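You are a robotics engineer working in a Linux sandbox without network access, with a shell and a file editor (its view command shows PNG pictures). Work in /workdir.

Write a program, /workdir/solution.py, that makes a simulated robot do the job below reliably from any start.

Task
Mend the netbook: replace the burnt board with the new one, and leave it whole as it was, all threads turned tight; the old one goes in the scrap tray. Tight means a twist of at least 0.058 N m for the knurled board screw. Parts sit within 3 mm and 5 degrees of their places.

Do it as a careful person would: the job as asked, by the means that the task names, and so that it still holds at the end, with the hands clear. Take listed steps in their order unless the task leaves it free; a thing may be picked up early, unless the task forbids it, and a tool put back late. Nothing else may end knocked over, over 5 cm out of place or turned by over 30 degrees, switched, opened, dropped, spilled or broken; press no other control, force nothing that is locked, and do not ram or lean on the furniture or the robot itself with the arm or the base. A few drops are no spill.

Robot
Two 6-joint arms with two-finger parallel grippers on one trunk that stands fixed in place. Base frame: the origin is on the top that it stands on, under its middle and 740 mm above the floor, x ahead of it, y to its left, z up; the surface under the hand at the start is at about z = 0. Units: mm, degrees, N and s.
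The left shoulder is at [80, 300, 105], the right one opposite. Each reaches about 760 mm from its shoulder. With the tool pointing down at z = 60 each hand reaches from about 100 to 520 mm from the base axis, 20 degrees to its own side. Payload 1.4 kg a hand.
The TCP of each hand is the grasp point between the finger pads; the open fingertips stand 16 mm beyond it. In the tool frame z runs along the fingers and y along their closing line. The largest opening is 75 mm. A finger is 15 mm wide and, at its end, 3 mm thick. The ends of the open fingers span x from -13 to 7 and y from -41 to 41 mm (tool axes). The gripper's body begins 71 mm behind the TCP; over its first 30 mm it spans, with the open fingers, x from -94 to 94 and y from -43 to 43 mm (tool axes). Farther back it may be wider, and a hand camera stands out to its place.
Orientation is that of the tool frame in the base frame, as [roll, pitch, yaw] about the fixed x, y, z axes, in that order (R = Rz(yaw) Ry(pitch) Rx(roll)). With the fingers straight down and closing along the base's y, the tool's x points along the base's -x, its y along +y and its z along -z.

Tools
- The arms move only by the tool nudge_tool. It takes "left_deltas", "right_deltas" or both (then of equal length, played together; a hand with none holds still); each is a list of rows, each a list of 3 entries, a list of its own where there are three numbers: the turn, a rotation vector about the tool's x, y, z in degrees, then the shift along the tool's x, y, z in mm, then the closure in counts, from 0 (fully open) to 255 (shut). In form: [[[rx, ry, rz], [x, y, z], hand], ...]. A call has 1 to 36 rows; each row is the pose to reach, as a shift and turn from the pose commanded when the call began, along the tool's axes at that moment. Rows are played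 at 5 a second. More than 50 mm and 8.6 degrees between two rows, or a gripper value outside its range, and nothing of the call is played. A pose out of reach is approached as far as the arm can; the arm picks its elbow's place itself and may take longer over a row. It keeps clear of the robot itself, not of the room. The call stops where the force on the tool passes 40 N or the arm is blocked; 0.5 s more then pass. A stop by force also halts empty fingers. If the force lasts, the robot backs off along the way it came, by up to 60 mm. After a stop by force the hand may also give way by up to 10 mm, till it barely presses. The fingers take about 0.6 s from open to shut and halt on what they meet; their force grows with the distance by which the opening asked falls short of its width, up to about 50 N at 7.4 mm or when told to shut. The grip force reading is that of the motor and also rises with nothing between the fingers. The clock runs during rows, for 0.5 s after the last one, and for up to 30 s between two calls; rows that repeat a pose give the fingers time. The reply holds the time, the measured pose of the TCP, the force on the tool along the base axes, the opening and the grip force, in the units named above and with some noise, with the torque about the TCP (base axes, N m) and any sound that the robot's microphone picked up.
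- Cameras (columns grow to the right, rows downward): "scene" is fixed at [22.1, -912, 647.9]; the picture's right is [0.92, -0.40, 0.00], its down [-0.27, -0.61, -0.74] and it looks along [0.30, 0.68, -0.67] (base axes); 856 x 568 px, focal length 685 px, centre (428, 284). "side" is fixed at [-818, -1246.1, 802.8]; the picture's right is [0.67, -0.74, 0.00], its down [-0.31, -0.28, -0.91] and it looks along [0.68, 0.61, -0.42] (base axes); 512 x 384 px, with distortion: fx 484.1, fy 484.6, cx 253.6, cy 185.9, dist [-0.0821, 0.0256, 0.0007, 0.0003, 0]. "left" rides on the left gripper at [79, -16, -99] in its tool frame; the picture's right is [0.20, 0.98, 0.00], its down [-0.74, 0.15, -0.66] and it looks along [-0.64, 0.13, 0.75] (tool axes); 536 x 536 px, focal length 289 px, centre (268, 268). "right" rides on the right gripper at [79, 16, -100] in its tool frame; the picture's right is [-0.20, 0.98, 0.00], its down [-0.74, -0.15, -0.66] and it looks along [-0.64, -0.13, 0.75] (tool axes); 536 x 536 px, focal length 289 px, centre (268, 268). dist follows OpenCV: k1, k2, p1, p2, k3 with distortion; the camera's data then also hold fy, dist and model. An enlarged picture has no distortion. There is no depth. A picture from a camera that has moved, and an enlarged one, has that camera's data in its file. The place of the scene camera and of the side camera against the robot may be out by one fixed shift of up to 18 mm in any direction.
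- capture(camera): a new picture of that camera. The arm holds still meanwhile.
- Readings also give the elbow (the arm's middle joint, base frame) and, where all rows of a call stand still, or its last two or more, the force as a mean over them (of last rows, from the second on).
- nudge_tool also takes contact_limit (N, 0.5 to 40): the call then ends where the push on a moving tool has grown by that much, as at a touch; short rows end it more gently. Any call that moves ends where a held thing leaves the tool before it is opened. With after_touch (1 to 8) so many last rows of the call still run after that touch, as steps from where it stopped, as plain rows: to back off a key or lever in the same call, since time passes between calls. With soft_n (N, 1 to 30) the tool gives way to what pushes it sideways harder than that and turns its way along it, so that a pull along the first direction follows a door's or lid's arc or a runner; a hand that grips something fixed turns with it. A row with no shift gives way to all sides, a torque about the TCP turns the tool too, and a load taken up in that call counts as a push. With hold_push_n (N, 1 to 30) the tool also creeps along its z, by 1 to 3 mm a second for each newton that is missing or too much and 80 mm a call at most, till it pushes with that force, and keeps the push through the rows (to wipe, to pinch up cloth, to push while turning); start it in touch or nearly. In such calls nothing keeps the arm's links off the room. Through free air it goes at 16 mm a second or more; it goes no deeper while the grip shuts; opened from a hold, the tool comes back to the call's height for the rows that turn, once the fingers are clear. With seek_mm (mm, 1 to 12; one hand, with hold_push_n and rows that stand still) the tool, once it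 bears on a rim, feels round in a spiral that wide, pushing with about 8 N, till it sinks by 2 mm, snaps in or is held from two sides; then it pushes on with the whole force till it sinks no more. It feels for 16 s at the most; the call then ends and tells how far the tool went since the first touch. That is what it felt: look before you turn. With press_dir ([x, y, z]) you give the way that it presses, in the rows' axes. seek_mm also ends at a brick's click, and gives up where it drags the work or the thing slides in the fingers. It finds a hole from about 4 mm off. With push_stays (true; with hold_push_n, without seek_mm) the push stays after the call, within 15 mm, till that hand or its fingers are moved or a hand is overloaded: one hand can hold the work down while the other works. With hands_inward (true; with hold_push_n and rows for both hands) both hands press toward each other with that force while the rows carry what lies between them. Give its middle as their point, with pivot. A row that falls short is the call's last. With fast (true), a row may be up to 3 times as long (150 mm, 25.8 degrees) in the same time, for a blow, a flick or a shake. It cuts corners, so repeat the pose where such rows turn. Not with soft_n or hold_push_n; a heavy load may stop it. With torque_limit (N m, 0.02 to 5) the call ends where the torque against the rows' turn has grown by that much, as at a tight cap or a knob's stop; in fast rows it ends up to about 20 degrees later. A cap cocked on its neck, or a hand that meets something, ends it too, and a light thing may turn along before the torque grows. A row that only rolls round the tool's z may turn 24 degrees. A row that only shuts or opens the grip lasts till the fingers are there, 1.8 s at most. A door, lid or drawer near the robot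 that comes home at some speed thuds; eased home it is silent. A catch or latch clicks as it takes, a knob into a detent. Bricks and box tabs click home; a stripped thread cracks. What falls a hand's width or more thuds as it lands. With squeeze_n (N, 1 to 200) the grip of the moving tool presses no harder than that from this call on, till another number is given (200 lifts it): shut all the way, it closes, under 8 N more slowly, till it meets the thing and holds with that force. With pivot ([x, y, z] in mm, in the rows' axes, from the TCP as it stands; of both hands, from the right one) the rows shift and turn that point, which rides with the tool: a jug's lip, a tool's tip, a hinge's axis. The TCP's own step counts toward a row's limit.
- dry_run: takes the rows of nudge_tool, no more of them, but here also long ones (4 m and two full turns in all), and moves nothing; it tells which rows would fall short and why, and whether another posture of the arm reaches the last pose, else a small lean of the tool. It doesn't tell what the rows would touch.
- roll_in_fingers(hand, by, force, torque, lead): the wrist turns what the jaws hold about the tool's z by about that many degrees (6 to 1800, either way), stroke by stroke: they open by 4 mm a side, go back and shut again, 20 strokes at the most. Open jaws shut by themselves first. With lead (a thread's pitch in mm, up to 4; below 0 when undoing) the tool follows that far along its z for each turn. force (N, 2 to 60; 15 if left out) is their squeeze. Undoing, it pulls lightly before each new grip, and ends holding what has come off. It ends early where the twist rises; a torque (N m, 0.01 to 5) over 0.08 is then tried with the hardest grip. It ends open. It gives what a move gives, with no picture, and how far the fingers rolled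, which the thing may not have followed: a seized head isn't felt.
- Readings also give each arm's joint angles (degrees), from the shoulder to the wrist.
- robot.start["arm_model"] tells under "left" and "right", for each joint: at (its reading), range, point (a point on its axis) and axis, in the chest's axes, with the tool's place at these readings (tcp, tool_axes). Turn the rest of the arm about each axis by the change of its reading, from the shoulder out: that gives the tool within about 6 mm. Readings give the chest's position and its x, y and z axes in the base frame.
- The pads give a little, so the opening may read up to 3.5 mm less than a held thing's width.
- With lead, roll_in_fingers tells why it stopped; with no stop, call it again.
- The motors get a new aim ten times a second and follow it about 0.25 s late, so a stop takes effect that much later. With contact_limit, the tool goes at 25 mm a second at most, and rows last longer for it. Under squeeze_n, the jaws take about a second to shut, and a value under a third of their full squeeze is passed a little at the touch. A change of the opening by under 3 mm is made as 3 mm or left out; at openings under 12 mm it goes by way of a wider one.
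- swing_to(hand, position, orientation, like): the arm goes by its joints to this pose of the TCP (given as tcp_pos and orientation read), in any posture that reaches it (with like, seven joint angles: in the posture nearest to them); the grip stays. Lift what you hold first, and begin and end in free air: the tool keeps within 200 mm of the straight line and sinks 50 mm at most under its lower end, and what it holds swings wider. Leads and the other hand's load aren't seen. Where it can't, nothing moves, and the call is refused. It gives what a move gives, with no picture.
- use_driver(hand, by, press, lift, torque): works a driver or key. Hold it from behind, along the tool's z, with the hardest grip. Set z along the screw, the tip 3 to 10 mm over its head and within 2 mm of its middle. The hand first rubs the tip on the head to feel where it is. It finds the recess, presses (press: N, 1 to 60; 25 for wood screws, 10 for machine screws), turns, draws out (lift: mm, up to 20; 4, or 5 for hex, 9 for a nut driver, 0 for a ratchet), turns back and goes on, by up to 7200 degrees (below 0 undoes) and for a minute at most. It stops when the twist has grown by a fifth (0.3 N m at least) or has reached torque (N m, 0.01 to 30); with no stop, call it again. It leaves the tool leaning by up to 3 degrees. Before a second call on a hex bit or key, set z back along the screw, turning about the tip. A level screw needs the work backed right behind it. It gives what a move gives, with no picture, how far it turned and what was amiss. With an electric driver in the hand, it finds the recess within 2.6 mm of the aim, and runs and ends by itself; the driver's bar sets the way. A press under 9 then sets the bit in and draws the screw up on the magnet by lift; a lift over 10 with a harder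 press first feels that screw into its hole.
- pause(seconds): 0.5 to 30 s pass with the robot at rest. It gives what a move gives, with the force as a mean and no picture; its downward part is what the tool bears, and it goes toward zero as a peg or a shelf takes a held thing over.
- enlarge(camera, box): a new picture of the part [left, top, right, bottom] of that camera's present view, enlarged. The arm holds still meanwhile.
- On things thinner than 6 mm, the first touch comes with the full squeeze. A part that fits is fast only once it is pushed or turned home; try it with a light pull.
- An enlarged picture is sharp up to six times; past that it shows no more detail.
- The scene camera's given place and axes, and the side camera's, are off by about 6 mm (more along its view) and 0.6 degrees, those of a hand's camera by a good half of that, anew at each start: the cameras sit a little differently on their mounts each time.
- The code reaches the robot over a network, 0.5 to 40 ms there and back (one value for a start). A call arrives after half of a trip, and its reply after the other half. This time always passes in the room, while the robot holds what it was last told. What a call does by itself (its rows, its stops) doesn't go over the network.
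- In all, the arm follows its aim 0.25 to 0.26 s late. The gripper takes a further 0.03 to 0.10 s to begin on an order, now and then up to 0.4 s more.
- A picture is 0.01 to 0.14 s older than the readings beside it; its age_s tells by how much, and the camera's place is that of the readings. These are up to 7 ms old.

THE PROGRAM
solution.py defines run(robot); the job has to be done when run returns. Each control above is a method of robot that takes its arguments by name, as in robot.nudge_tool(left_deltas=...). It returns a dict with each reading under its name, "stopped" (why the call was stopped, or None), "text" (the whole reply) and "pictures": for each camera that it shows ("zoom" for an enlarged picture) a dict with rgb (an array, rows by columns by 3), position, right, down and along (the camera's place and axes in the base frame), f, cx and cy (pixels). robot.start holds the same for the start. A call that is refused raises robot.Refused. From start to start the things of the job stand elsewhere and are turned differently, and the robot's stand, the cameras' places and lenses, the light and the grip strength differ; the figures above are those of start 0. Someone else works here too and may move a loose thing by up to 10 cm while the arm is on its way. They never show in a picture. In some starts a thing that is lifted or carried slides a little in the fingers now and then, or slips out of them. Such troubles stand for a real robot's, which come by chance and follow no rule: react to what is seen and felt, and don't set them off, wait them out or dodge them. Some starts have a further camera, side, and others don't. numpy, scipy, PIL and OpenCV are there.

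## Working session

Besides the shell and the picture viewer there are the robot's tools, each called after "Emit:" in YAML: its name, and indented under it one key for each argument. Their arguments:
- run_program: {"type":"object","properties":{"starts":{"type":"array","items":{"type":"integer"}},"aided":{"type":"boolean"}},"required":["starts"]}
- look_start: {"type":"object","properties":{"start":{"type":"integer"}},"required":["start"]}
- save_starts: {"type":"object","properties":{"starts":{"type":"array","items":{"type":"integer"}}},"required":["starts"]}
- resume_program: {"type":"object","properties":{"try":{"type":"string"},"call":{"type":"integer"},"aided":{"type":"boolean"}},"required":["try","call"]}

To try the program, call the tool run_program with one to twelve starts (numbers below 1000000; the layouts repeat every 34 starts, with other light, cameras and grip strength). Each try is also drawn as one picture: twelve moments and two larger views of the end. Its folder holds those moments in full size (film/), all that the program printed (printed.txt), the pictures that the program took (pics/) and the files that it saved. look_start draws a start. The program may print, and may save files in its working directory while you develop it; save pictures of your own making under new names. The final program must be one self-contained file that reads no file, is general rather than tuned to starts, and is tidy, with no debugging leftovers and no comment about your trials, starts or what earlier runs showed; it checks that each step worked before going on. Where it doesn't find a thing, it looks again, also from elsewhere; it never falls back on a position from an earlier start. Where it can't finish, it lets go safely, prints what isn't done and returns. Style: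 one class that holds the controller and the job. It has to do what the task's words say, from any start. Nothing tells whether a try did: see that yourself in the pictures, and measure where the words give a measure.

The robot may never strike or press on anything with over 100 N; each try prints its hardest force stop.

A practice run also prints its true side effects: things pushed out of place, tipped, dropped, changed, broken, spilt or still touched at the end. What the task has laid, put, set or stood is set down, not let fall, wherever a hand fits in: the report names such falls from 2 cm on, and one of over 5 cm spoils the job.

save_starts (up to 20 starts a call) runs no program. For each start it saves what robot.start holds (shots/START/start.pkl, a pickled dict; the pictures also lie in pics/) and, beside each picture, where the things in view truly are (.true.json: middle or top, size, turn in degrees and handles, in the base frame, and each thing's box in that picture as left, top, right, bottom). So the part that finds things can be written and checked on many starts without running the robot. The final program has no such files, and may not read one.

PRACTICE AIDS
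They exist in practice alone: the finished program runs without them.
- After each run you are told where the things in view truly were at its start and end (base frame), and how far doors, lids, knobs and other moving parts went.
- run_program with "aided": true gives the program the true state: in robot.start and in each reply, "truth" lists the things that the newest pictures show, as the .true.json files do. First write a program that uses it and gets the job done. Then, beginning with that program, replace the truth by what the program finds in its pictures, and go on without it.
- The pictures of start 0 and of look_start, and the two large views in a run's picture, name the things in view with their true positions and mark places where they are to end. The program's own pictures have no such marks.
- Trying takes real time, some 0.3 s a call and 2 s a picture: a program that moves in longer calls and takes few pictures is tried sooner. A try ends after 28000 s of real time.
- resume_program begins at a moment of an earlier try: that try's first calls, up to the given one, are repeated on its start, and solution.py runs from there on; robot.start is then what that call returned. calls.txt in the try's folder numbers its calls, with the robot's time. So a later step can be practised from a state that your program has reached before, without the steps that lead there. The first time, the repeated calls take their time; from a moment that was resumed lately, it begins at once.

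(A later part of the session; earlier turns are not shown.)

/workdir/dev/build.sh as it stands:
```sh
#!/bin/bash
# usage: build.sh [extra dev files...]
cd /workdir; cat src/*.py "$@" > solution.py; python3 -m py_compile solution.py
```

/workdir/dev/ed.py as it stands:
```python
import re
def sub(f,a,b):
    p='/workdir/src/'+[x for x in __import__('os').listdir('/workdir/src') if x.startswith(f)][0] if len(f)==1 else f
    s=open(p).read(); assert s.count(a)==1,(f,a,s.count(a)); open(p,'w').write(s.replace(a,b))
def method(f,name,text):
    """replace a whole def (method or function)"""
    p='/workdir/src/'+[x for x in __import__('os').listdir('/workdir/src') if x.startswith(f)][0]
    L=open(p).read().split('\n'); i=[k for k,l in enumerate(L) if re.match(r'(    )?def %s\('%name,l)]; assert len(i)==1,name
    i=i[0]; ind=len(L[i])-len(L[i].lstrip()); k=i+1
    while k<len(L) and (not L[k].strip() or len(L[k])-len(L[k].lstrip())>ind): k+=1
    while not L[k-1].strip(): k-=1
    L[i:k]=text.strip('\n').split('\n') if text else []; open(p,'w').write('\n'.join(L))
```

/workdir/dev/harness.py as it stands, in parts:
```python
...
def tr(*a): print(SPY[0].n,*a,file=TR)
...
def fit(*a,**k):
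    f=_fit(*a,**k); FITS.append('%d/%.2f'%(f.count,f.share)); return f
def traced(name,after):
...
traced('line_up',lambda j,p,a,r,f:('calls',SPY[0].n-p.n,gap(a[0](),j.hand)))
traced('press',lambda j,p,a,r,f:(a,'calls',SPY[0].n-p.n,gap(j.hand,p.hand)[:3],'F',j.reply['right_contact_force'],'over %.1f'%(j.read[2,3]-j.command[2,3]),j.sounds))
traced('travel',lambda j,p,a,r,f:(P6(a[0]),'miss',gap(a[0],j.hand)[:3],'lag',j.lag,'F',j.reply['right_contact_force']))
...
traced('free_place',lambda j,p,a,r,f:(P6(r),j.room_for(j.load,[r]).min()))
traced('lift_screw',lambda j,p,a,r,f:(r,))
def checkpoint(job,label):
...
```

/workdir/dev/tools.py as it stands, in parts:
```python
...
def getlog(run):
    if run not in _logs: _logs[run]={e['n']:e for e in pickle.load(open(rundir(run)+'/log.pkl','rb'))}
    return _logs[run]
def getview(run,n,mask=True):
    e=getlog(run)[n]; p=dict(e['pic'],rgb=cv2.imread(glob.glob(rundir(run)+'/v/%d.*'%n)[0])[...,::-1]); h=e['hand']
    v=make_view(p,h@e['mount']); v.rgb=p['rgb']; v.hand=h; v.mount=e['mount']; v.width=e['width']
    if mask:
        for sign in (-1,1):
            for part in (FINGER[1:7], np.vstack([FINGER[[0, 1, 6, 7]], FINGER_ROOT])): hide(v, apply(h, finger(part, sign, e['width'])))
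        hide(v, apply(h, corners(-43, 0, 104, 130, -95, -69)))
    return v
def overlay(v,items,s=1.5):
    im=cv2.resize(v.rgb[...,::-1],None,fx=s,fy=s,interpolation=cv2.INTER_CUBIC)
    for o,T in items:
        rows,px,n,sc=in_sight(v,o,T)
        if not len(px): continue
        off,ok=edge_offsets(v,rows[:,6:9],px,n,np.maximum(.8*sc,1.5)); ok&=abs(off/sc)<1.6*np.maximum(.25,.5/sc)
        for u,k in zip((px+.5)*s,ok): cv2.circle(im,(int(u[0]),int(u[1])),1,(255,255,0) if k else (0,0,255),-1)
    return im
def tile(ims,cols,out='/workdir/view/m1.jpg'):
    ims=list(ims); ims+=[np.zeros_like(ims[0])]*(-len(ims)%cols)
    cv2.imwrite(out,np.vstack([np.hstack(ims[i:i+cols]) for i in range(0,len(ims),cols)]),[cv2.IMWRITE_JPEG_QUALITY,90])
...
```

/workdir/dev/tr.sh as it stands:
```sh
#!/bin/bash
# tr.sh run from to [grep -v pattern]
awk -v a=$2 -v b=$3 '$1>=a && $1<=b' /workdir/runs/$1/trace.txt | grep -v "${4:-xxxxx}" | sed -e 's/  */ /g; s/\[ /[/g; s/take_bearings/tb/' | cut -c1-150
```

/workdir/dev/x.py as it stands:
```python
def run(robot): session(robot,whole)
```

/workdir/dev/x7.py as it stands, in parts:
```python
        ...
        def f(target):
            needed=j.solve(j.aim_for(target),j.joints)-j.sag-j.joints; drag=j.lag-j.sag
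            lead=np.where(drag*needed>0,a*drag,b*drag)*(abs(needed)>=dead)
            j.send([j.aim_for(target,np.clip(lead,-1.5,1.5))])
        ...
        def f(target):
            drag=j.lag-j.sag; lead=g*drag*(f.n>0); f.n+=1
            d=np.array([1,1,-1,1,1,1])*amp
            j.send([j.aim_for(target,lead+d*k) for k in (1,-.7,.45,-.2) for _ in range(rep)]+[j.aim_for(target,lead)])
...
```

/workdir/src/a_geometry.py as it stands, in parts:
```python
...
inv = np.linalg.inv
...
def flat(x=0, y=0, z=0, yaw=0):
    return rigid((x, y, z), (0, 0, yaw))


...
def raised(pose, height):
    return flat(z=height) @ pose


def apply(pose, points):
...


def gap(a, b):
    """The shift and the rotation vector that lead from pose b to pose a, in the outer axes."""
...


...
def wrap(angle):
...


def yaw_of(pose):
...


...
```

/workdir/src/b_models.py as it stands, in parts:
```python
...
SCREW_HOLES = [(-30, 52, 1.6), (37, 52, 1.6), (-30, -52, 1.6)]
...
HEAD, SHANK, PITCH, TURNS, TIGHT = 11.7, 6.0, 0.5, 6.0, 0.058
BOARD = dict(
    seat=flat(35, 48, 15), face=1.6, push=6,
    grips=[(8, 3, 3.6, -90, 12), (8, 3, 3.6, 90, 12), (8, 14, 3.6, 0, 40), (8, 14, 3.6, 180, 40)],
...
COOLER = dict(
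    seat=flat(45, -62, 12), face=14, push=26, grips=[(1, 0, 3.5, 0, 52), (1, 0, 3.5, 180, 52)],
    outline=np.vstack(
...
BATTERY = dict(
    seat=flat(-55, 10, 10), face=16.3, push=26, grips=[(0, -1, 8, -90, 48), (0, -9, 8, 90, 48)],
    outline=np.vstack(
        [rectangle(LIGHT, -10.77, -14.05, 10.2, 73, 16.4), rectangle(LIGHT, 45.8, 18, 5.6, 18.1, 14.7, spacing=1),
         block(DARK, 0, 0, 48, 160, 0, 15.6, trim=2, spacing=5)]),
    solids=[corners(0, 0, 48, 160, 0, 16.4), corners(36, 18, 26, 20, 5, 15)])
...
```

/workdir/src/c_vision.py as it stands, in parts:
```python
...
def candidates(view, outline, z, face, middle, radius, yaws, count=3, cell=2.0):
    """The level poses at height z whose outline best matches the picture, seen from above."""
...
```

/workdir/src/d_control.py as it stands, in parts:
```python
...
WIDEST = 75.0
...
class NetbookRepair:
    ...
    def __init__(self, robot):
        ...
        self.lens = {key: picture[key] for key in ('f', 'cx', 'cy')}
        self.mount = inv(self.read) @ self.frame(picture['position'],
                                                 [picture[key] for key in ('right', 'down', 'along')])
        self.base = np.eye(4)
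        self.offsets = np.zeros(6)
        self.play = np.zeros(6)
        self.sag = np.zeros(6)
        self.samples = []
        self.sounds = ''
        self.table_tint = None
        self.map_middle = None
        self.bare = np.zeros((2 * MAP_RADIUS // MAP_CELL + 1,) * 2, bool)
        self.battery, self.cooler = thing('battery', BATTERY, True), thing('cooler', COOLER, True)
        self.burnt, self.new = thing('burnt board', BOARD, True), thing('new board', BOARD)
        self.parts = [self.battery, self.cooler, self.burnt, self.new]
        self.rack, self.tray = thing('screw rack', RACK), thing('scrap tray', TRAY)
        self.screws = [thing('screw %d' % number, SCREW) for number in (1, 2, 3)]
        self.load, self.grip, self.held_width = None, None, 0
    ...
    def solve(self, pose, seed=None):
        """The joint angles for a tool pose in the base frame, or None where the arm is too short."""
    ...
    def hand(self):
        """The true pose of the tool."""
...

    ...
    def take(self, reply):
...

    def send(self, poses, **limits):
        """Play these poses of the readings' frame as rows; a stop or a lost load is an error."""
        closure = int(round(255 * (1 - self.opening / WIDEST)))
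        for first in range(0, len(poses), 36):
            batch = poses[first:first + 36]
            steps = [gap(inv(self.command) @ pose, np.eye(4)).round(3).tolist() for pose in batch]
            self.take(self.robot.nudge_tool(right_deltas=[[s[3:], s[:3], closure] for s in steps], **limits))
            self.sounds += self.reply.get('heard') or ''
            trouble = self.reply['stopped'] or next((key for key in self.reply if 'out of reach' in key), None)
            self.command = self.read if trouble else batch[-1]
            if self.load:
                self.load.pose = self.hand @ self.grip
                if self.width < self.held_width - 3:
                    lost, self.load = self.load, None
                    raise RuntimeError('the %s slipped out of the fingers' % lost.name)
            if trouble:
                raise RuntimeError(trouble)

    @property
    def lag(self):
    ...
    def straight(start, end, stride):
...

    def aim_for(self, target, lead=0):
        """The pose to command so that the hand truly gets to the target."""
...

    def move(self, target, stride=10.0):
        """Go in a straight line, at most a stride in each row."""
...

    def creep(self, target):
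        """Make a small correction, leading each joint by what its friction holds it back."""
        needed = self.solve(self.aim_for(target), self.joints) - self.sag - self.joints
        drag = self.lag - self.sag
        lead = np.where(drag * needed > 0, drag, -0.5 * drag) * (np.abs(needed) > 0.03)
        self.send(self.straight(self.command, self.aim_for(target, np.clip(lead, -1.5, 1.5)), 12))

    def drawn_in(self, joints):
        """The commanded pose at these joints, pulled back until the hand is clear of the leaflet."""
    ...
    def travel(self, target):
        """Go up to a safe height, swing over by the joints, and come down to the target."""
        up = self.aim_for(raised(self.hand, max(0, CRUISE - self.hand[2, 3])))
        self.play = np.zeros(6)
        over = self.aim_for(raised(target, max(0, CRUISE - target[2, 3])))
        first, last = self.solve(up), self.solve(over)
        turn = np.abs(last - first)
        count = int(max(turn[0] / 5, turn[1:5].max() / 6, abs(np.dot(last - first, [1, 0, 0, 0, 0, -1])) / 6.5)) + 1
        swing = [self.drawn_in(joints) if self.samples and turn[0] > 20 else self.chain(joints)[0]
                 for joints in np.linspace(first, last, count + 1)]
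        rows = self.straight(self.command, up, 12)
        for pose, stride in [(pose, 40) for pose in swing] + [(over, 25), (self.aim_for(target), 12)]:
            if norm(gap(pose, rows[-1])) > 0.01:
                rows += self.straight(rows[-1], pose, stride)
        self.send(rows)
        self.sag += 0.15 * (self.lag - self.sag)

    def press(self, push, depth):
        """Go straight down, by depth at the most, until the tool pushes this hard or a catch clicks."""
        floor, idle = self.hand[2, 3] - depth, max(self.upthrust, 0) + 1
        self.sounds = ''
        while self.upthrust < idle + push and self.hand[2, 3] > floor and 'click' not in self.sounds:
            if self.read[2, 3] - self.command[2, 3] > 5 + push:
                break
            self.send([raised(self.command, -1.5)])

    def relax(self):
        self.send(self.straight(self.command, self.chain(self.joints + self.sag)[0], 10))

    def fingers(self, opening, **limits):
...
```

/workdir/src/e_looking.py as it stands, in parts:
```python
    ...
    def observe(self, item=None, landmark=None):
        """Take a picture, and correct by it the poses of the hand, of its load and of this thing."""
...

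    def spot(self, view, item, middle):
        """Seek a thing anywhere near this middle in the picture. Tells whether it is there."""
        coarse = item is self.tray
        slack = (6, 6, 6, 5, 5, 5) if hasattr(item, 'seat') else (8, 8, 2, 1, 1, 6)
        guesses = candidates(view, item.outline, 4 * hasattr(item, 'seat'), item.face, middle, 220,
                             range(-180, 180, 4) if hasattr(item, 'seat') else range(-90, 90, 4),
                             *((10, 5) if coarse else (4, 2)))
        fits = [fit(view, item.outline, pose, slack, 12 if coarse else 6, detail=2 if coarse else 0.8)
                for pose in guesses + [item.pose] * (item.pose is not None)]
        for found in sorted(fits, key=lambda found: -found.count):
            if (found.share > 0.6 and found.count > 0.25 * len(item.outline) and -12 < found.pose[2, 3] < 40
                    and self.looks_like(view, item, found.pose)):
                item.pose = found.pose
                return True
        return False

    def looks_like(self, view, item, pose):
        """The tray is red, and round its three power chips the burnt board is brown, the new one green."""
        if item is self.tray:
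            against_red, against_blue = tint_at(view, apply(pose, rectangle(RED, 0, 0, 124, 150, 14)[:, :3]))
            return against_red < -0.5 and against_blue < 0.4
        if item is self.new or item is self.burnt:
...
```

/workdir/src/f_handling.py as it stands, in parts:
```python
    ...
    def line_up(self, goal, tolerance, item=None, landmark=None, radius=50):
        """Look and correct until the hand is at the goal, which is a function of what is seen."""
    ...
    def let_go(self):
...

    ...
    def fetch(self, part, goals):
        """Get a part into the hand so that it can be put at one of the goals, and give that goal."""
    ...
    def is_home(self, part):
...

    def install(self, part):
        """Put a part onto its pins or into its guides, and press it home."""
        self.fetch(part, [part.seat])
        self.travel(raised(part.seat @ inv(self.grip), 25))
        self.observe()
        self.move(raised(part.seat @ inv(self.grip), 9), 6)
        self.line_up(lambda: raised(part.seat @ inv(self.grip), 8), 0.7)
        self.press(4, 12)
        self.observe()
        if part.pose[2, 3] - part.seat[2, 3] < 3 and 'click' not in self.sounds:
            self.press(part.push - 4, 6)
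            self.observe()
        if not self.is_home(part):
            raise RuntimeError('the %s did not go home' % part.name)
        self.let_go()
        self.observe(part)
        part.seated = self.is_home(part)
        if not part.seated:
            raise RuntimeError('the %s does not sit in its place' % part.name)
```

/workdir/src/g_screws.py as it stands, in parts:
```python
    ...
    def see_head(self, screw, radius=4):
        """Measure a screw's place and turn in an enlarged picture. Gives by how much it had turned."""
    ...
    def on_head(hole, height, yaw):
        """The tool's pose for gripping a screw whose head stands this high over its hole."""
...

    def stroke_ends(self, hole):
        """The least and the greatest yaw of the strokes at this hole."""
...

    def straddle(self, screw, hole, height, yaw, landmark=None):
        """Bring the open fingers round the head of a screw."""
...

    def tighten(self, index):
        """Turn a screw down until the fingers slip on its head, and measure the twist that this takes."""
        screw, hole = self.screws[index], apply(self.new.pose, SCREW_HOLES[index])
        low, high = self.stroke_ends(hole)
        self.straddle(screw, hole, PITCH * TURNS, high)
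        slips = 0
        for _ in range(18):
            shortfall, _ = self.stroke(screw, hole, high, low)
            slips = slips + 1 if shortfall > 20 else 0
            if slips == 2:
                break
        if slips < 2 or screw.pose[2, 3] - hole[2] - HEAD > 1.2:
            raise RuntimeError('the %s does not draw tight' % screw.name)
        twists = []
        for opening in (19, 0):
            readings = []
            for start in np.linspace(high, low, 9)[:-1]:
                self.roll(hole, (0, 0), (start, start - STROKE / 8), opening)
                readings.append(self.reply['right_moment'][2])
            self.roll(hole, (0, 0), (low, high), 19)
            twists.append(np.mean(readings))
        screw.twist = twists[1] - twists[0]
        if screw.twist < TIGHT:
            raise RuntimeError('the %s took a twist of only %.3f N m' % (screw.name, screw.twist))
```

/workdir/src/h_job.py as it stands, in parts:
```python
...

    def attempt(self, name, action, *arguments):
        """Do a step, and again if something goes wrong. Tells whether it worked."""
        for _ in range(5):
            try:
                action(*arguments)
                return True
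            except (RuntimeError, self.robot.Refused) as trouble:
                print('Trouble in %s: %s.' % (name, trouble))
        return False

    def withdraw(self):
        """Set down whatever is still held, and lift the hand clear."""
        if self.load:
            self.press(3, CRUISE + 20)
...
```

```bash
cd /workdir; nproc; cat > /tmp/e.py <<'E'
exec(open('/workdir/dev/ed.py').read())
sub('d',"        self.sounds = ''\n        self.table_tint","        self.table_tint")
method('d','send','''
    def send(self, poses, **limits):
        """Play these poses of the readings' frame as rows. A lost load is an error, and so is a stop
        unless a torque limit asks for it."""
        closure = int(round(255 * (1 - self.opening / WIDEST)))
        for first in range(0, len(poses), 36):
            batch = poses[first:first + 36]
            steps = [gap(inv(self.command) @ pose, np.eye(4)).round(3).tolist() for pose in batch]
            self.take(self.robot.nudge_tool(right_deltas=[[s[3:], s[:3], closure] for s in steps], **limits))
            stop = self.reply['stopped'] or next((key for key in self.reply if 'out of reach' in key), None)
            self.command = self.read if stop else batch[-1]
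            if self.load:
                self.load.pose = self.hand @ self.grip
                if self.width < self.held_width - 3:
                    lost, self.load = self.load, None
                    raise RuntimeError('the %s slipped out of the fingers' % lost.name)
            if stop and 'torque_limit' not in limits:
                raise RuntimeError(stop)
''')
method('d','creep','''
    def creep(self, target):
        """Make a small correction, leading each joint by what its friction holds it back."""
        needed = self.solve(self.aim_for(target), self.joints) - self.sag - self.joints
        drag = self.lag - self.sag
        lead = np.where(drag * needed > 0, drag, 0.55 * drag)
        self.send(self.straight(self.command, self.aim_for(target, np.clip(lead, -1.5, 1.5)), 12))
''')
sub('d',"        self.send(rows)\n        self.sag","        self.send(rows + rows[-1:])\n        self.sag")
method('d','press','''
    def press(self, push, depth):
        """Go straight down, by depth at the most, until the tool pushes this hard. Tells whether a catch took."""
        floor, idle = self.hand[2, 3] - depth, np.clip(self.upthrust, 0, 4) + 1
        while (self.upthrust < idle + push and self.hand[2, 3] > floor
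               and self.read[2, 3] - self.command[2, 3] < 5 + push):
            self.send([raised(self.command, -1.5)])
            if any(sound in (self.reply.get('heard') or '') for sound in ('snap', 'click')):
                return True
        return False
''')
method('e','spot','''
    def spot(self, view, item, middle):
        """Seek a thing anywhere near this middle in the picture. Tells whether it is there."""
        count, cell, detail = (10, 5, 2) if item is self.tray else (3, 2, 0.8)
        if hasattr(item, 'seat'):
            heights, yaws, slack = (0, 11, 22), range(-180, 180, 4), (6, 5)
        else:
            heights, yaws, slack = (0,), range(-90, 90, 4), (8, 8, 2, 1, 1, 6)
        guesses = [pose for z in heights
                   for pose in candidates(view, item.outline, z, item.face, middle, 220, yaws, count, cell)]
        fits = [fit(view, item.outline, pose, slack, 4 + 2 * cell, detail=detail)
                for pose in guesses + [item.pose] * (item.pose is not None)]
        fits = [fit(view, item.outline, found.pose, slack, 2 * cell, detail=detail)
                for found in fits if found.share > 0.25]
        for found in sorted(fits, key=lambda found: -found.count):
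            if (found.share > 0.6 and found.count > 0.25 * len(item.outline) and -12 < found.pose[2, 3] < 40
                    and self.looks_like(view, item, found.pose)):
                item.pose = found.pose
                return True
        return False
''')
sub('b',"face=1.6, push=6,","face=1.6, push=0,")
sub('b',"face=14, push=26,","face=14, push=30,")
sub('b',"face=16.3, push=26,","face=16.3, push=30,")
method('f','install','''
    def install(self, part):
        """Put a part onto its pins or into its guides, and press until its catch takes if it has one."""
        self.fetch(part, [part.seat])
        self.travel(raised(part.seat @ inv(self.grip), 25))
        self.observe()
        self.move(raised(part.seat @ inv(self.grip), 9), 6)
        self.line_up(lambda: raised(part.seat @ inv(self.grip), 8), 0.7)
        fast = self.press(4, 14) or not part.push
        self.observe()
        if not fast and part.pose[2, 3] - part.seat[2, 3] < 3:
            touching = self.command
            fast = self.press(part.push, 15)
            self.send(self.straight(self.command, touching, 5))
            self.observe()
        if not (fast and self.is_home(part)):
            raise RuntimeError('the %s did not go home' % part.name)
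        self.let_go()
        self.observe(part)
        part.seated = self.is_home(part)
        if not part.seated:
            raise RuntimeError('the %s does not sit in its place' % part.name)
''')
method('g','roll','''
    def roll(self, hole, heights, yaws, opening, **limits):
        """Shut or open the fingers, and then turn them about a screw's axis. Gives the yaw that they reach."""
        count = int(abs(yaws[1] - yaws[0]) / (23 if opening else 16)) + 2
        rows = [self.aim_for(self.on_head(hole, height, yaw))
                for height, yaw in np.linspace((heights[0], yaws[0]), (heights[1], yaws[1]), count)[1:]]
        self.opening = opening
        self.send([self.command] + rows, fast=True, squeeze_n=55, **limits)
        return np.mean(yaws) + wrap(yaw_of(self.hand) - np.mean(yaws))
''')
method('g','stroke','''
    def stroke(self, screw, hole, start, end, **limits):
        """Turn a screw, let go and turn back. Tells whether it resisted."""
        height = screw.pose[2, 3] - hole[2] - HEAD
        after = float(np.clip(height + PITCH * (end - start) / 360, 0, PITCH * TURNS))
        reached = self.roll(hole, (height, after), (start, end), 0, **limits)
        stopped = self.reply['stopped']
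        if not 6 < self.width < 12:
            raise RuntimeError('the fingers lost the head of the %s' % screw.name)
        self.roll(hole, (after, after), (reached, start), 19)
        screw.pose = flat(*hole) @ flat(z=after + HEAD, yaw=yaw_of(screw.pose) + reached - start)
        self.line_up(lambda: self.on_head(hole, after, start), 1.5, radius=0)
        return abs(self.see_head(screw)) > 20 or bool(stopped)

    def twist(self, hole, yaw):
        """Turn a seated screw on in small steps until it is well tight. Gives the twist beyond the wrist's friction."""
        idle, turning = [], []
        for step in range(26):
            self.roll(hole, (0, 0), (yaw - 6 * step, yaw - 6 * step - 6), 19 if step < 6 else 0)
            (idle if step < 6 else turning).append(self.reply['right_moment'][2])
            if len(turning) >= 4 and np.mean(turning[-4:]) - np.mean(idle) > 1.6 * TIGHT:
                break
        return np.mean(turning[-max(4, len(turning) // 2):]) - np.mean(idle)
''')
method('g','tighten','''
    def tighten(self, index):
        """Turn a screw down onto the new board, and then tight."""
        screw, hole = self.screws[index], apply(self.new.pose, SCREW_HOLES[index])
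        low, high = self.stroke_ends(hole)
        self.straddle(screw, hole, PITCH * TURNS, high)
        for _ in range(18):
            if self.stroke(screw, hole, high, low, torque_limit=0.07) and screw.pose[2, 3] - hole[2] - HEAD < 1.5:
                screw.twist = self.twist(hole, high)
                if screw.twist > 1.15 * TIGHT:
                    return self.fingers(19)
                self.fingers(19)
                self.straddle(screw, hole, 0, high)
        raise RuntimeError('the %s does not draw tight' % screw.name)
''')
method('h','attempt','''
    def attempt(self, name, action, *arguments):
        """Do a step, and again if something goes wrong. Tells whether it worked."""
        for _ in range(6):
            try:
                if self.opening == 0 and not self.load:
                    self.fingers(self.width + 11)
                action(*arguments)
                return True
            except (RuntimeError, self.robot.Refused) as trouble:
                print('Trouble in %s: %s.' % (name, trouble))
        return False
''')
sub('/workdir/dev/harness.py',",j.sounds))",",r))")
sub('/workdir/dev/harness.py',"traced('lift_screw'","traced('twist',lambda j,p,a,r,f:(r,'calls',SPY[0].n-p.n))\n_print=print\ndef print(*a,**k):\n    _print(*a,**k)\n    if not k: tr('PRINT',*a)\ntraced('lift_screw'")
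E
python3 /tmp/e.py; grep -n "held thing\|slipped" runs/01[5-7]*/trace.txt | cut -c1-220 | head; dev/build.sh dev/harness.py dev/x.py
```

```text
2
runs/017_start0/trace.txt:441:495 !! None stopped in row 4 (right hand): the held thing left the tool; the commanded pose is now the measured one
runs/017_start0/trace.txt:442:495 ?? ['stopped in row 4 (right hand): the held thing left the tool; the commanded pose is now the measured one']
runs/017_start0/trace.txt:443:495    travel FAILED the new board slipped out of the fingers []
runs/017_start0/trace.txt:756:832 !! None stopped in row 14 (right hand): the held thing left the tool; the commanded pose is now the measured one
runs/017_start0/trace.txt:757:832 ?? ['stopped in row 14 (right hand): the held thing left the tool; the commanded pose is now the measured one']
runs/017_start0/trace.txt:758:832    roll FAILED stopped in row 14 (right hand): the held thing left the tool; the commanded pose is now the measured one []
runs/017_start0/trace.txt:759:832    tighten FAILED stopped in row 14 (right hand): the held thing left the tool; the commanded pose is now the measured one ['282/0.77', '56/1.00', '56/1.00', '284/0.78', '56/1.00', '56/1
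runs/017_start0/trace.txt:914:1016 !! None stopped in row 13 (right hand): the held thing left the tool; the commanded pose is now the measured one
runs/017_start0/trace.txt:915:1016 ?? ['stopped in row 13 (right hand): the held thing left the tool; the commanded pose is now the measured one']
runs/017_start0/trace.txt:916:1016    roll FAILED stopped in row 13 (right hand): the held thing left the tool; the commanded pose is now the measured one []
```

Emit:
run_program:
  starts: [104,105,109,110,112,125]

```text
start 104: the program ran to its end; ended at 1091 s after 1003 calls; force stops 0; side effects: none; picture: runs/022_start104/film.png
truly, at the start (base frame, mm): new board middle [446.0, -6.0, 16.0], turned 157.0 degrees; knurled board screw middle [353.0, -217.0, 19.0], turned -90.0 degrees; knurled board screw middle [286.0, -217.0, 19.0], turned -90.0 degrees; knurled board screw middle [286.0, -322.0, 19.0], turned -90.0 degrees; netbook cooler middle [332.0, -353.0, 20.0], turned -90.0 degrees; netbook battery middle [239.0, -307.0, 18.0], turned -90.0 degrees; burnt board middle [316.0, -269.0, 21.0], turned -90.0 degrees; scrap top [351.0, -561.0, 4.0], turned -88.0 degrees; wiring chart middle [553.0, 325.0, 133.0], turned -90.0 degrees; netbook leaflet middle [540.0, -382.0, 133.0], turned -91.0 degrees; red power plug middle [242.0, 173.0, 6.0], turned 180.0 degrees; yellow network plug middle [277.0, 117.0, 7.0], turned 180.0 degrees; foam pad middle [444.0, -59.0, 5.0], turned -94.0 degrees; black power plug middle [172.0, 168.0, 6.0], turned 180.0 degrees; scrap tray middle [351.0, -561.0, 13.0], turned -88.0 degrees; green data plug middle [207.0, 113.0, 5.0], turned 180.0 degrees
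truly, at the end (base frame, mm): new board middle [316.0, -270.0, 21.0], turned -90.0 degrees; knurled board screw middle [353.0, -218.0, 19.0], turned 52.0 degrees; knurled board screw middle [286.0, -218.0, 19.0], turned 55.0 degrees; knurled board screw middle [286.0, -321.0, 19.0], turned 60.0 degrees; netbook cooler middle [332.0, -353.0, 20.0], turned -90.0 degrees; netbook battery middle [238.0, -308.0, 18.0], turned -90.0 degrees; burnt board middle [351.0, -559.0, 10.0], turned -88.0 degrees; scrap top [351.0, -561.0, 4.0], turned -88.0 degrees; wiring chart middle [553.0, 325.0, 133.0], turned -90.0 degrees; red power plug middle [242.0, 173.0, 6.0], turned 180.0 degrees; yellow network plug middle [277.0, 117.0, 7.0], turned 180.0 degrees; netbook leaflet middle [540.0, -382.0, 133.0], turned -91.0 degrees; scrap tray middle [351.0, -561.0, 13.0], turned -88.0 degrees; black power plug middle [172.0, 168.0, 6.0], turned 180.0 degrees; green data plug middle [207.0, 113.0, 5.0], turned 180.0 degrees; foam pad middle [444.0, -59.0, 5.0], turned -94.0 degrees
Trouble in fitting the battery: the battery does not sit in its place.
Trouble in fitting the battery: the battery does not sit in its place.
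mended; twists [0.083, 0.141, 0.096]
real time 1013 cpu 31

start 105: the program ran to its end; ended at 1014 s after 842 calls; force stops 0; side effects: none; picture: runs/022_start105/film.png
truly, at the start (base frame, mm): new board middle [297.0, -138.0, 18.0], turned -20.0 degrees; knurled board screw middle [403.0, -267.0, 19.0], turned -90.0 degrees; knurled board screw middle [336.0, -267.0, 19.0], turned -90.0 degrees; knurled board screw middle [336.0, -372.0, 19.0], turned -90.0 degrees; netbook cooler middle [382.0, -403.0, 20.0], turned -90.0 degrees; netbook battery middle [289.0, -357.0, 18.0], turned -90.0 degrees; burnt board middle [366.0, -319.0, 21.0], turned -90.0 degrees; scrap top [374.0, -620.0, 4.0], turned -90.0 degrees; wiring chart middle [603.0, 275.0, 133.0], turned -90.0 degrees; netbook leaflet middle [593.0, -393.0, 133.0], turned -92.0 degrees; foam pad middle [387.0, -105.0, 5.0], turned -90.0 degrees; red power plug middle [292.0, 123.0, 6.0], turned 180.0 degrees; yellow network plug middle [327.0, 67.0, 7.0], turned 180.0 degrees; black power plug middle [222.0, 118.0, 6.0], turned 180.0 degrees; green data plug middle [257.0, 63.0, 5.0], turned 180.0 degrees; blue data plug middle [187.0, 73.0, 5.0], turned 180.0 degrees
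truly, at the end (base frame, mm): new board middle [366.0, -319.0, 21.0], turned -90.0 degrees; knurled board screw middle [403.0, -268.0, 19.0], turned 46.0 degrees; knurled board screw middle [336.0, -268.0, 19.0], turned 60.0 degrees; knurled board screw middle [336.0, -371.0, 19.0], turned 65.0 degrees; netbook cooler middle [382.0, -403.0, 20.0], turned -90.0 degrees; netbook battery middle [289.0, -358.0, 18.0], turned -90.0 degrees; burnt board middle [376.0, -623.0, 10.0], turned 90.0 degrees; scrap top [374.0, -620.0, 4.0], turned -90.0 degrees; wiring chart middle [603.0, 275.0, 133.0], turned -90.0 degrees; red power plug middle [292.0, 123.0, 6.0], turned 180.0 degrees; netbook leaflet middle [593.0, -393.0, 133.0], turned -92.0 degrees; yellow network plug middle [327.0, 67.0, 7.0], turned 180.0 degrees; foam pad middle [387.0, -105.0, 5.0], turned -90.0 degrees; black power plug middle [222.0, 118.0, 6.0], turned 180.0 degrees; scrap tray middle [374.0, -620.0, 13.0], turned -90.0 degrees; green data plug middle [257.0, 63.0, 5.0], turned 180.0 degrees
Trouble in fitting the new board: the new board is not where it was last seen.
mended; twists [0.163, 0.111, 0.113]
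real time 929 cpu 34

start 109: the program ran to its end; ended at 1130 s after 1099 calls; force stops 0; side effects: none; picture: runs/022_start109/film.png
truly, at the start (base frame, mm): new board middle [490.0, 20.0, 12.0], turned 75.0 degrees; knurled board screw middle [403.0, -167.0, 19.0], turned -90.0 degrees; knurled board screw middle [336.0, -167.0, 19.0], turned -90.0 degrees; knurled board screw middle [336.0, -272.0, 19.0], turned -90.0 degrees; netbook cooler middle [382.0, -303.0, 20.0], turned -90.0 degrees; netbook battery middle [289.0, -257.0, 18.0], turned -90.0 degrees; burnt board middle [366.0, -219.0, 21.0], turned -90.0 degrees; scrap top [295.0, -523.0, 4.0], turned -89.0 degrees; netbook leaflet middle [590.0, -281.0, 133.0], turned -90.0 degrees; yellow network plug middle [327.0, 167.0, 7.0], turned 180.0 degrees; wiring chart middle [603.0, 375.0, 133.0], turned -90.0 degrees; black power plug middle [222.0, 218.0, 6.0], turned 180.0 degrees; blue data plug middle [187.0, 173.0, 5.0], turned 180.0 degrees; scrap tray middle [295.0, -523.0, 13.0], turned -89.0 degrees; foam pad middle [386.0, -9.0, 5.0], turned -89.0 degrees
truly, at the end (base frame, mm): new board middle [366.0, -219.0, 21.0], turned -90.0 degrees; knurled board screw middle [403.0, -168.0, 19.0], turned 36.0 degrees; knurled board screw middle [336.0, -168.0, 19.0], turned 64.0 degrees; knurled board screw middle [336.0, -272.0, 19.0], turned 47.0 degrees; netbook cooler middle [382.0, -303.0, 20.0], turned -90.0 degrees; netbook battery middle [288.0, -258.0, 18.0], turned -90.0 degrees; burnt board middle [296.0, -525.0, 10.0], turned -88.0 degrees; scrap top [295.0, -523.0, 4.0], turned -89.0 degrees; yellow network plug middle [327.0, 167.0, 7.0], turned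 180.0 degrees; wiring chart middle [603.0, 375.0, 133.0], turned -90.0 degrees; black power plug middle [222.0, 218.0, 6.0], turned 180.0 degrees; netbook leaflet middle [590.0, -281.0, 133.0], turned -90.0 degrees; foam pad middle [386.0, -9.0, 5.0], turned -89.0 degrees; blue data plug middle [187.0, 173.0, 5.0], turned 180.0 degrees; scrap tray middle [295.0, -523.0, 13.0], turned -89.0 degrees
Trouble in fitting the new board: the new board does not sit in its place.
Trouble in fitting the new board: the new board did not go home.
Trouble in fitting the cooler: the cooler slipped out of the fingers.
mended; twists [0.118, 0.109, 0.093]
real time 1055 cpu 33

start 110: the program ran to its end; ended at 1006 s after 861 calls; force stops 0; side effects: none; picture: runs/022_start110/film.png
truly, at the start (base frame, mm): new board middle [204.0, -110.0, 18.0], turned 131.0 degrees; knurled board screw middle [303.0, -267.0, 19.0], turned -90.0 degrees; knurled board screw middle [236.0, -267.0, 19.0], turned -90.0 degrees; knurled board screw middle [236.0, -372.0, 19.0], turned -90.0 degrees; netbook cooler middle [282.0, -403.0, 20.0], turned -90.0 degrees; netbook battery middle [189.0, -357.0, 18.0], turned -90.0 degrees; burnt board middle [266.0, -319.0, 21.0], turned -90.0 degrees; scrap top [237.0, -627.0, 4.0], turned -96.0 degrees; wiring chart middle [503.0, 275.0, 133.0], turned -90.0 degrees; scrap tray middle [237.0, -627.0, 13.0], turned -96.0 degrees; yellow network plug middle [227.0, 67.0, 7.0], turned 180.0 degrees; netbook leaflet middle [494.0, -429.0, 133.0], turned -88.0 degrees; black power plug middle [122.0, 118.0, 6.0], turned 180.0 degrees; green data plug middle [157.0, 63.0, 5.0], turned 180.0 degrees; blue data plug middle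 [87.0, 73.0, 5.0], turned 180.0 degrees; foam pad middle [306.0, -101.0, 5.0], turned -85.0 degrees
truly, at the end (base frame, mm): new board middle [266.0, -319.0, 21.0], turned -90.0 degrees; knurled board screw middle [303.0, -268.0, 19.0], turned 51.0 degrees; knurled board screw middle [236.0, -268.0, 19.0], turned 53.0 degrees; knurled board screw middle [236.0, -372.0, 19.0], turned 56.0 degrees; netbook cooler middle [282.0, -403.0, 20.0], turned -90.0 degrees; netbook battery middle [188.0, -358.0, 18.0], turned -90.0 degrees; burnt board middle [236.0, -627.0, 10.0], turned -96.0 degrees; scrap top [237.0, -627.0, 4.0], turned -96.0 degrees; wiring chart middle [503.0, 275.0, 133.0], turned -90.0 degrees; netbook leaflet middle [494.0, -429.0, 133.0], turned -88.0 degrees; scrap tray middle [237.0, -627.0, 13.0], turned -96.0 degrees; foam pad middle [306.0, -101.0, 5.0], turned -85.0 degrees; yellow network plug middle [227.0, 67.0, 7.0], turned 180.0 degrees; black power plug middle [122.0, 118.0, 6.0], turned 180.0 degrees; green data plug middle [157.0, 63.0, 5.0], turned 180.0 degrees; blue data plug middle [87.0, 73.0, 5.0], turned 180.0 degrees
mended; twists [0.121, 0.104, 0.147]
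real time 895 cpu 33

start 112: the program ran to its end; ended at 1151 s after 1021 calls; force stops 0; side effects: nb battery is still touched; picture: runs/022_start112/film.png
truly, at the start (base frame, mm): new board middle [463.0, 39.0, 15.0], turned 172.0 degrees; knurled board screw middle [403.0, -167.0, 19.0], turned -90.0 degrees; knurled board screw middle [336.0, -167.0, 19.0], turned -90.0 degrees; knurled board screw middle [336.0, -272.0, 19.0], turned -90.0 degrees; netbook cooler middle [382.0, -303.0, 20.0], turned -90.0 degrees; netbook battery middle [289.0, -257.0, 18.0], turned -90.0 degrees; burnt board middle [366.0, -219.0, 21.0], turned -90.0 degrees; scrap top [400.0, -525.0, 4.0], turned -83.0 degrees; red power plug middle [292.0, 223.0, 6.0], turned 180.0 degrees; yellow network plug middle [327.0, 167.0, 7.0], turned 180.0 degrees; netbook leaflet middle [602.0, -302.0, 133.0], turned -91.0 degrees; wiring chart middle [603.0, 375.0, 133.0], turned -90.0 degrees; black power plug middle [222.0, 218.0, 6.0], turned 180.0 degrees; green data plug middle [257.0, 163.0, 5.0], turned 180.0 degrees; scrap tray middle [400.0, -525.0, 13.0], turned -83.0 degrees; blue data plug middle [187.0, 173.0, 5.0], turned 180.0 degrees
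truly, at the end (base frame, mm): new board middle [367.0, -219.0, 21.0], turned -90.0 degrees; knurled board screw middle [336.0, -272.0, 19.0], turned 57.0 degrees; netbook cooler middle [382.0, -303.0, 20.0], turned -90.0 degrees; netbook battery middle [288.0, -257.0, 18.0], turned -90.0 degrees; burnt board middle [400.0, -525.0, 10.0], turned -83.0 degrees; scrap top [400.0, -525.0, 4.0], turned -83.0 degrees; red power plug middle [292.0, 223.0, 6.0], turned 180.0 degrees; yellow network plug middle [327.0, 167.0, 7.0], turned 180.0 degrees; wiring chart middle [603.0, 375.0, 133.0], turned -90.0 degrees; black power plug middle [222.0, 218.0, 6.0], turned 180.0 degrees; green data plug middle [257.0, 163.0, 5.0], turned 180.0 degrees; blue data plug middle [187.0, 173.0, 5.0], turned 180.0 degrees; scrap tray middle [400.0, -525.0, 13.0], turned -83.0 degrees; foam pad middle [406.0, 8.0, 5.0], turned -78.0 degrees; netbook leaflet middle [602.0, -302.0, 133.0], turned -91.0 degrees
Trouble in fitting the new board: the new board is not where it was last seen.
Trouble in fitting the battery: the battery does not sit in its place.
Trouble in fitting the battery: the battery did not go home.
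Trouble in fitting the battery: the battery did not go home.
Trouble in fitting the battery: the battery did not go home.
Trouble in fitting the battery: the battery did not go home.
Trouble in fitting the battery: the battery did not go home.
GAVE UP at fitting the battery
real time 1075 cpu 49

start 125: the program ran to its end; ended at 1015 s after 846 calls; force stops 0; side effects: none; picture: runs/022_start125/film.png
truly, at the start (base frame, mm): new board middle [129.0, -112.0, 6.0], turned -114.0 degrees; knurled board screw middle [353.0, -217.0, 19.0], turned -90.0 degrees; knurled board screw middle [286.0, -217.0, 19.0], turned -90.0 degrees; knurled board screw middle [286.0, -322.0, 19.0], turned -90.0 degrees; netbook cooler middle [332.0, -353.0, 20.0], turned -90.0 degrees; netbook battery middle [239.0, -307.0, 18.0], turned -90.0 degrees; burnt board middle [316.0, -269.0, 21.0], turned -90.0 degrees; scrap top [333.0, -573.0, 4.0], turned -84.0 degrees; netbook leaflet middle [548.0, -315.0, 133.0], turned -88.0 degrees; wiring chart middle [553.0, 325.0, 133.0], turned -90.0 degrees; red power plug middle [242.0, 173.0, 6.0], turned 180.0 degrees; yellow network plug middle [277.0, 117.0, 7.0], turned 180.0 degrees; foam pad middle [337.0, -55.0, 5.0], turned -90.0 degrees; black power plug middle [172.0, 168.0, 6.0], turned 180.0 degrees; green data plug middle [207.0, 113.0, 5.0], turned 180.0 degrees; scrap tray middle [333.0, -573.0, 13.0], turned -84.0 degrees
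truly, at the end (base frame, mm): new board middle [316.0, -270.0, 21.0], turned -90.0 degrees; knurled board screw middle [353.0, -217.0, 19.0], turned 42.0 degrees; knurled board screw middle [286.0, -217.0, 19.0], turned 40.0 degrees; knurled board screw middle [286.0, -321.0, 19.0], turned 40.0 degrees; netbook cooler middle [332.0, -353.0, 20.0], turned -90.0 degrees; netbook battery middle [238.0, -308.0, 18.0], turned -90.0 degrees; burnt board middle [333.0, -574.0, 10.0], turned -84.0 degrees; scrap top [333.0, -573.0, 4.0], turned -84.0 degrees; wiring chart middle [553.0, 325.0, 133.0], turned -90.0 degrees; red power plug middle [242.0, 173.0, 6.0], turned 180.0 degrees; yellow network plug middle [277.0, 117.0, 7.0], turned 180.0 degrees; netbook leaflet middle [548.0, -315.0, 133.0], turned -88.0 degrees; foam pad middle [337.0, -55.0, 5.0], turned -90.0 degrees; black power plug middle [172.0, 168.0, 6.0], turned 180.0 degrees; scrap tray middle [333.0, -573.0, 13.0], turned -84.0 degrees; green data plug middle [207.0, 113.0, 5.0], turned 180.0 degrees
Trouble in fitting the cooler: the cooler slipped out of the fingers.
mended; twists [0.144, 0.141, 0.142]
real time 902 cpu 31
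```

```bash
cd /workdir; cat > /tmp/a.py <<'E'
exec(open('/workdir/dev/tools.py').read())
for run,a,b in (('017_start1',100,215),('020_start1',544,620)):
    L=getlog(run); last=None
    for n in sorted(L):
        if not a<n<b: continue
        t=[(x['yaw'],x['foot_top_z'][1]) for x in L[n]['reply'].get('truth') or [] if 'screw' in x['name'] and 'centre' in x and abs(x['centre'][0]-286)<4 and abs(x['centre'][1]+167)<4]
        if t and t!=last: print(n,t[0],end='; '); last=t
    print()
E
python3 /tmp/a.py; n=$(grep "==== fitting the battery" runs/022_start112/trace.txt | cut -d' ' -f1); dev/tr.sh 022_start112 $((n+16)) $((n+80))
```

```text
101 (-90.0, 28.0); 117 (133.0, 28.0); 121 (-1.0, 29.0); 127 (-137.0, 29.0); 131 (88.0, 29.0); 135 (-49.0, 30.0); 139 (176.0, 30.0); 143 (40.0, 30.0); 147 (-96.0, 31.0); 153 (128.0, 31.0); 159 (-6.0, 31.0); 163 (-9.0, 31.0); 166 (-9.0, 34.0); 167 (-9.0, 36.0); 168 (-9.0, 37.0); 169 (-10.0, 38.0); 170 (-9.0, 40.0); 172 (-9.0, 49.0); 

891 refit battery 191/0.90 [0.06 0.02 -0.17 -0.18 0.19 -0.01] at [-194.85 190.49 14.55 1.35 -111.03]
893 travel [-54.91 8.52 56.81 0.11 -89.78] miss [-0.22 0.67 0.35] lag [-0.28 -0.02 0.06 -0.05 -0.57 0.33] F [-0.2, -0.2, -0.6]
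894 refit battery 169/0.83 [0.21 -0.1 -0.13 -0.22 -0.71 0.23] at [-54.58 9.05 34.5 0.98 0.44]
894 tb 454/0.79 [-0.18 -0.2 0.36 0.11 -0.08 -0.08] at [-54.87 7.65 56.82 0.28 -89.65]
896 refit battery 159/0.76 [-0.16 0.32 0.44 0.32 0.56 -0.05] at [-53.92 7.24 18.83 0.3 -0.09]
896 tb 462/0.79 [0.12 0.3 -0.22 -0.11 -0.1 0.12] at [-53.6 5.92 40.12 0.36 -89.93]
898 refit battery 158/0.75 [0.02 0.07 0.09 0.05 0.01 -0.01] at [-55.14 9.05 17.46 0.43 0.31]
898 tb 459/0.79 [-0. -1.02 -0.3 -0.02 -0.06 -0.29] at [-54.92 6.38 38.58 0.5 -89.92]
900 refit battery 157/0.75 [-0.01 -0.01 -0.02 -0.02 0.04 -0.01] at [-55.28 10.64 16.86 0.13 -0.28]
900 tb 472/0.79 [0.01 -0.11 0.32 -0.02 0.11 0.09] at [-55.21 8.87 38.61 0.25 -90.13]
900 line_up calls 5 [0.27 -0.58 0.82 0.15 -0.11 0.19]
907 press (4, 14) calls 7 [-0.03 -0.03 -6.18] F [3.5, -1.3, 8.7] over 2.2 False
908 refit battery 157/0.75 [0.02 0.03 0.03 0.04 -0.04 0. ] at [-55.32 10.59 11.03 0.11 -0.28]
908 tb 447/0.78 [0.26 0.28 0.26 -0.02 -0.16 0.05] at [-54.97 9.12 32.68 0.01 -90.17]
909 !! snap None
909 press (30, 15) calls 1 [-0.2 0.02 -1.08] F [2.8, -3.4, 13.6] over 2.6 True
911 refit battery 157/0.75 [-0. 0.05 0.06 0.15 0.12 0.01] at [-55.06 10.79 10.46 0.14 -0.22]
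911 tb 455/0.77 [0.09 -0.42 -0.13 -0.01 0.05 -0.03] at [-54.98 8.61 31.67 0.11 -90.2 ]
915 tb 627/0.73 [-0.26 1.7 -0.04 0.14 0.06 0.14] at [-52.14 6.82 61.22 0.18 -90.35]
915 refit battery 160/0.70 [-0.42 1.75 0.52 0.34 1.85 -0.03] at [-55.18 11.03 11. 2.05 -0.4 ]
915 PRINT Trouble in fitting the battery: the battery does not sit in its place.
916 travel [-45.39 13.04 110. 0. 11.58] miss [-1.16 0.27 0.14] lag [0.02 0.11 -0.04 0.24 -0.2 0.03] F [-1.5, -2.0, -1.9]
918 spot battery True 109/0.48 201/0.88 109/0.48 201/0.88 101/0.44 201/0.88 [-54.73 10.21 9.04 1.53 -0.36]
919 travel [-55.21 8.89 63.66 1.53 -90.34] miss [-0.85 0.47 0.23] lag [0.16 -0.16 0.08 0.18 0.02 0.9 ] F [-2.4, -0.9, -1.5]
920 tb 693/0.76 [-0.28 -0.37 0.05 0.08 -0.08 0.07] at [-54.64 8.05 63.48 1.49 -89.89]
920 refit battery 169/0.74 [0.24 0.72 2.3 1.54 1.28 0.01] at [-54.49 10.93 11.34 0.58 -0.35]
922 tb 609/0.72 [0.25 0.56 0.17 -0.03 -0.13 0.05] at [-53.66 8.14 49.71 0.24 -90.32]
922 refit battery 155/0.68 [0.03 0.55 0.8 0.38 0.22 -0.09] at [-54.47 11.48 12.13 1. -0.44]
922 line_up calls 1 [-0.7 1.27 -0.01 0.74 0.43 -0.11]
924 tb 517/0.67 [0.08 0.02 0.1 -0.01 -0.02 0.02] at [-53.04 7.97 35.41 0.69 -90.48]
924 refit battery 159/0.70 [-0.67 -0.29 -0.83 -0.64 2.14 0.26] at [-55.14 11.19 11.31 2.48 -0.21]
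926 tb 440/0.61 [0.12 -1.18 0.4 0.46 -0.01 -0.03] at [-54.14 8.3 33.87 2.33 -89.99]
926 refit battery 150/0.66 [0.09 0.05 1.14 0.81 -1.77 0.03] at [-55.05 11.25 12.45 1.32 -0.16]
928 tb 499/0.68 [0.1 -0.01 -0.81 -0.46 0.1 -0.17] at [-53.94 9.22 34.21 1.22 -90.48]
928 refit battery 155/0.68 [-0.12 -0.1 -1.23 -0.83 2. 0.02] at [-55.17 11.15 11.21 2.71 -0.16]
928 line_up calls 5 [-0.18 0.11 -0.43 -0.27 1.62 0.35]
929 hold battery 47.8 31.6
930 !! pop None
931 refit battery 166/0.79 [0.03 -1.16 -0.35 0.25 0.08 -0.31] at [-54.43 8.81 22.75 2.71 -0.47]
931 tb 482/0.81 [-0.19 1.45 -0.14 0.1 -0.02 0.06] at [-53.96 8.59 45.93 1.18 -90.53]
932 travel [-55.41 8.51 58.34 1.6 -90.12] miss [-0.42 1.28 0.08] lag [0.31 -0.33 0.28 -0.18 -0.07 0.62] F [1.0, -0.1, 0.7]
933 refit battery 168/0.84 [0.46 -1.09 -0.9 -0.71 -2.51 0.04] at [-54.23 7.66 34.01 2.31 -0.08]
933 tb 475/0.79 [-0.13 -0.34 0.33 0.09 -0.09 -0.26] at [-55.11 6.89 58.59 1.41 -90.5 ]
935 refit battery 151/0.72 [-0.24 0.75 0.73 0.34 1.41 0.04] at [-54.99 8.2 19.2 1.42 -0.09]
935 tb 480/0.79 [-0.06 0.16 -0.32 -0.07 -0.07 0.22] at [-54.62 7.02 42.4 0.94 -90.09]
937 refit battery 147/0.70 [-0.16 0.46 0.35 0.32 1.11 -0.09] at [-55.21 10.57 17.79 1.29 0.34]
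937 tb 494/0.80 [0.16 -0.71 -0.22 0.04 0.1 -0.14] at [-54.97 8.1 40.75 0.46 -89.93]
937 line_up calls 3 [-0.47 0.26 0.44 -0.33 -1.36 -0.2 ]
943 press (4, 14) calls 6 [-0.54 1.34 -5.82] F [0.7, -0.9, 6.6] over 2.2 False
944 refit battery 150/0.71 [-0.08 0.19 0.23 0.02 0.58 -0.04] at [-55.79 11.48 11.98 2.22 0.16]
944 tb 458/0.78 [0.14 0.15 0.71 0.06 -0.2 0.02] at [-55.37 9.59 35.64 0.69 -89.9 ]
946 !! snap None
946 press (30, 15) calls 2 [-0.21 -0.35 -1.57] F [1.0, -1.2, 12.1] over 3.6 True
948 refit battery 141/0.67 [-0.16 -0.13 0.2 -0.01 0.52 0.07] at [-55.65 11.48 11.65 2.41 0.26]
948 tb 465/0.79 [0.22 0.11 -0.26 -0.02 0.08 -0.06] at [-55.16 9.56 34.12 0.9 -89.95]
948 PRINT Trouble in fitting the battery: the battery did not go home.
949 !! pop None
949 travel [-55.64 8.29 57.76 2.72 -90.14] miss [-0.15 1.65 0.58] lag [0.26 -0.48 0.33 -0.23 -0.34 0.77] F [2.9, 0.3, -0.3]
950 refit battery 168/0.84 [0.47 -1.29 -1.12 -0.81 -2.7 0.08] at [-54.55 6.98 33.28 2.52 0.15]
950 tb 474/0.78 [-0.21 -0.07 0.16 0.09 -0.01 -0.1 ] at [-55.71 6.57 57.33 2.33 -90.14]
952 refit battery 155/0.74 [-0.08 0.19 0.26 0.13 0.21 0.05] at [-54.63 7.68 19.49 0.31 0.03]
952 tb 488/0.79 [0.17 0.52 -0.25 -0.05 -0.15 0.16] at [-54.5 7.43 42.88 0.6 -90.09]
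954 refit battery 158/0.75 [0.04 -0.02 0.03 0.04 -0.2 -0. ] at [-55.31 9.86 16.72 0.25 0.29]
954 tb 481/0.78 [-0.11 -1.43 0.28 -0.03 -0.08 -0.14] at [-55.43 7.67 40.61 0.51 -90.12]
```

```bash
cd /workdir; cat > /tmp/a.py <<'E'
exec(open('/workdir/dev/tools.py').read())
ims=[]
for n,T in ((915,flat(-55,10.7,10)),(926,flat(-55,10.7,10)),(933,flat(-54.2,8,35)),(891,flat(-194.85,190.49,14.55,-111))):
    v=getview('022_start112',n); f=fit(v,BATTERY['outline'],T,(3,1.5),4); ims.append(overlay(v,[(BATTERY['outline'],f.pose)],1.6))
tile(ims,2)
E
python3 /tmp/a.py
```

```text
(no output)
```

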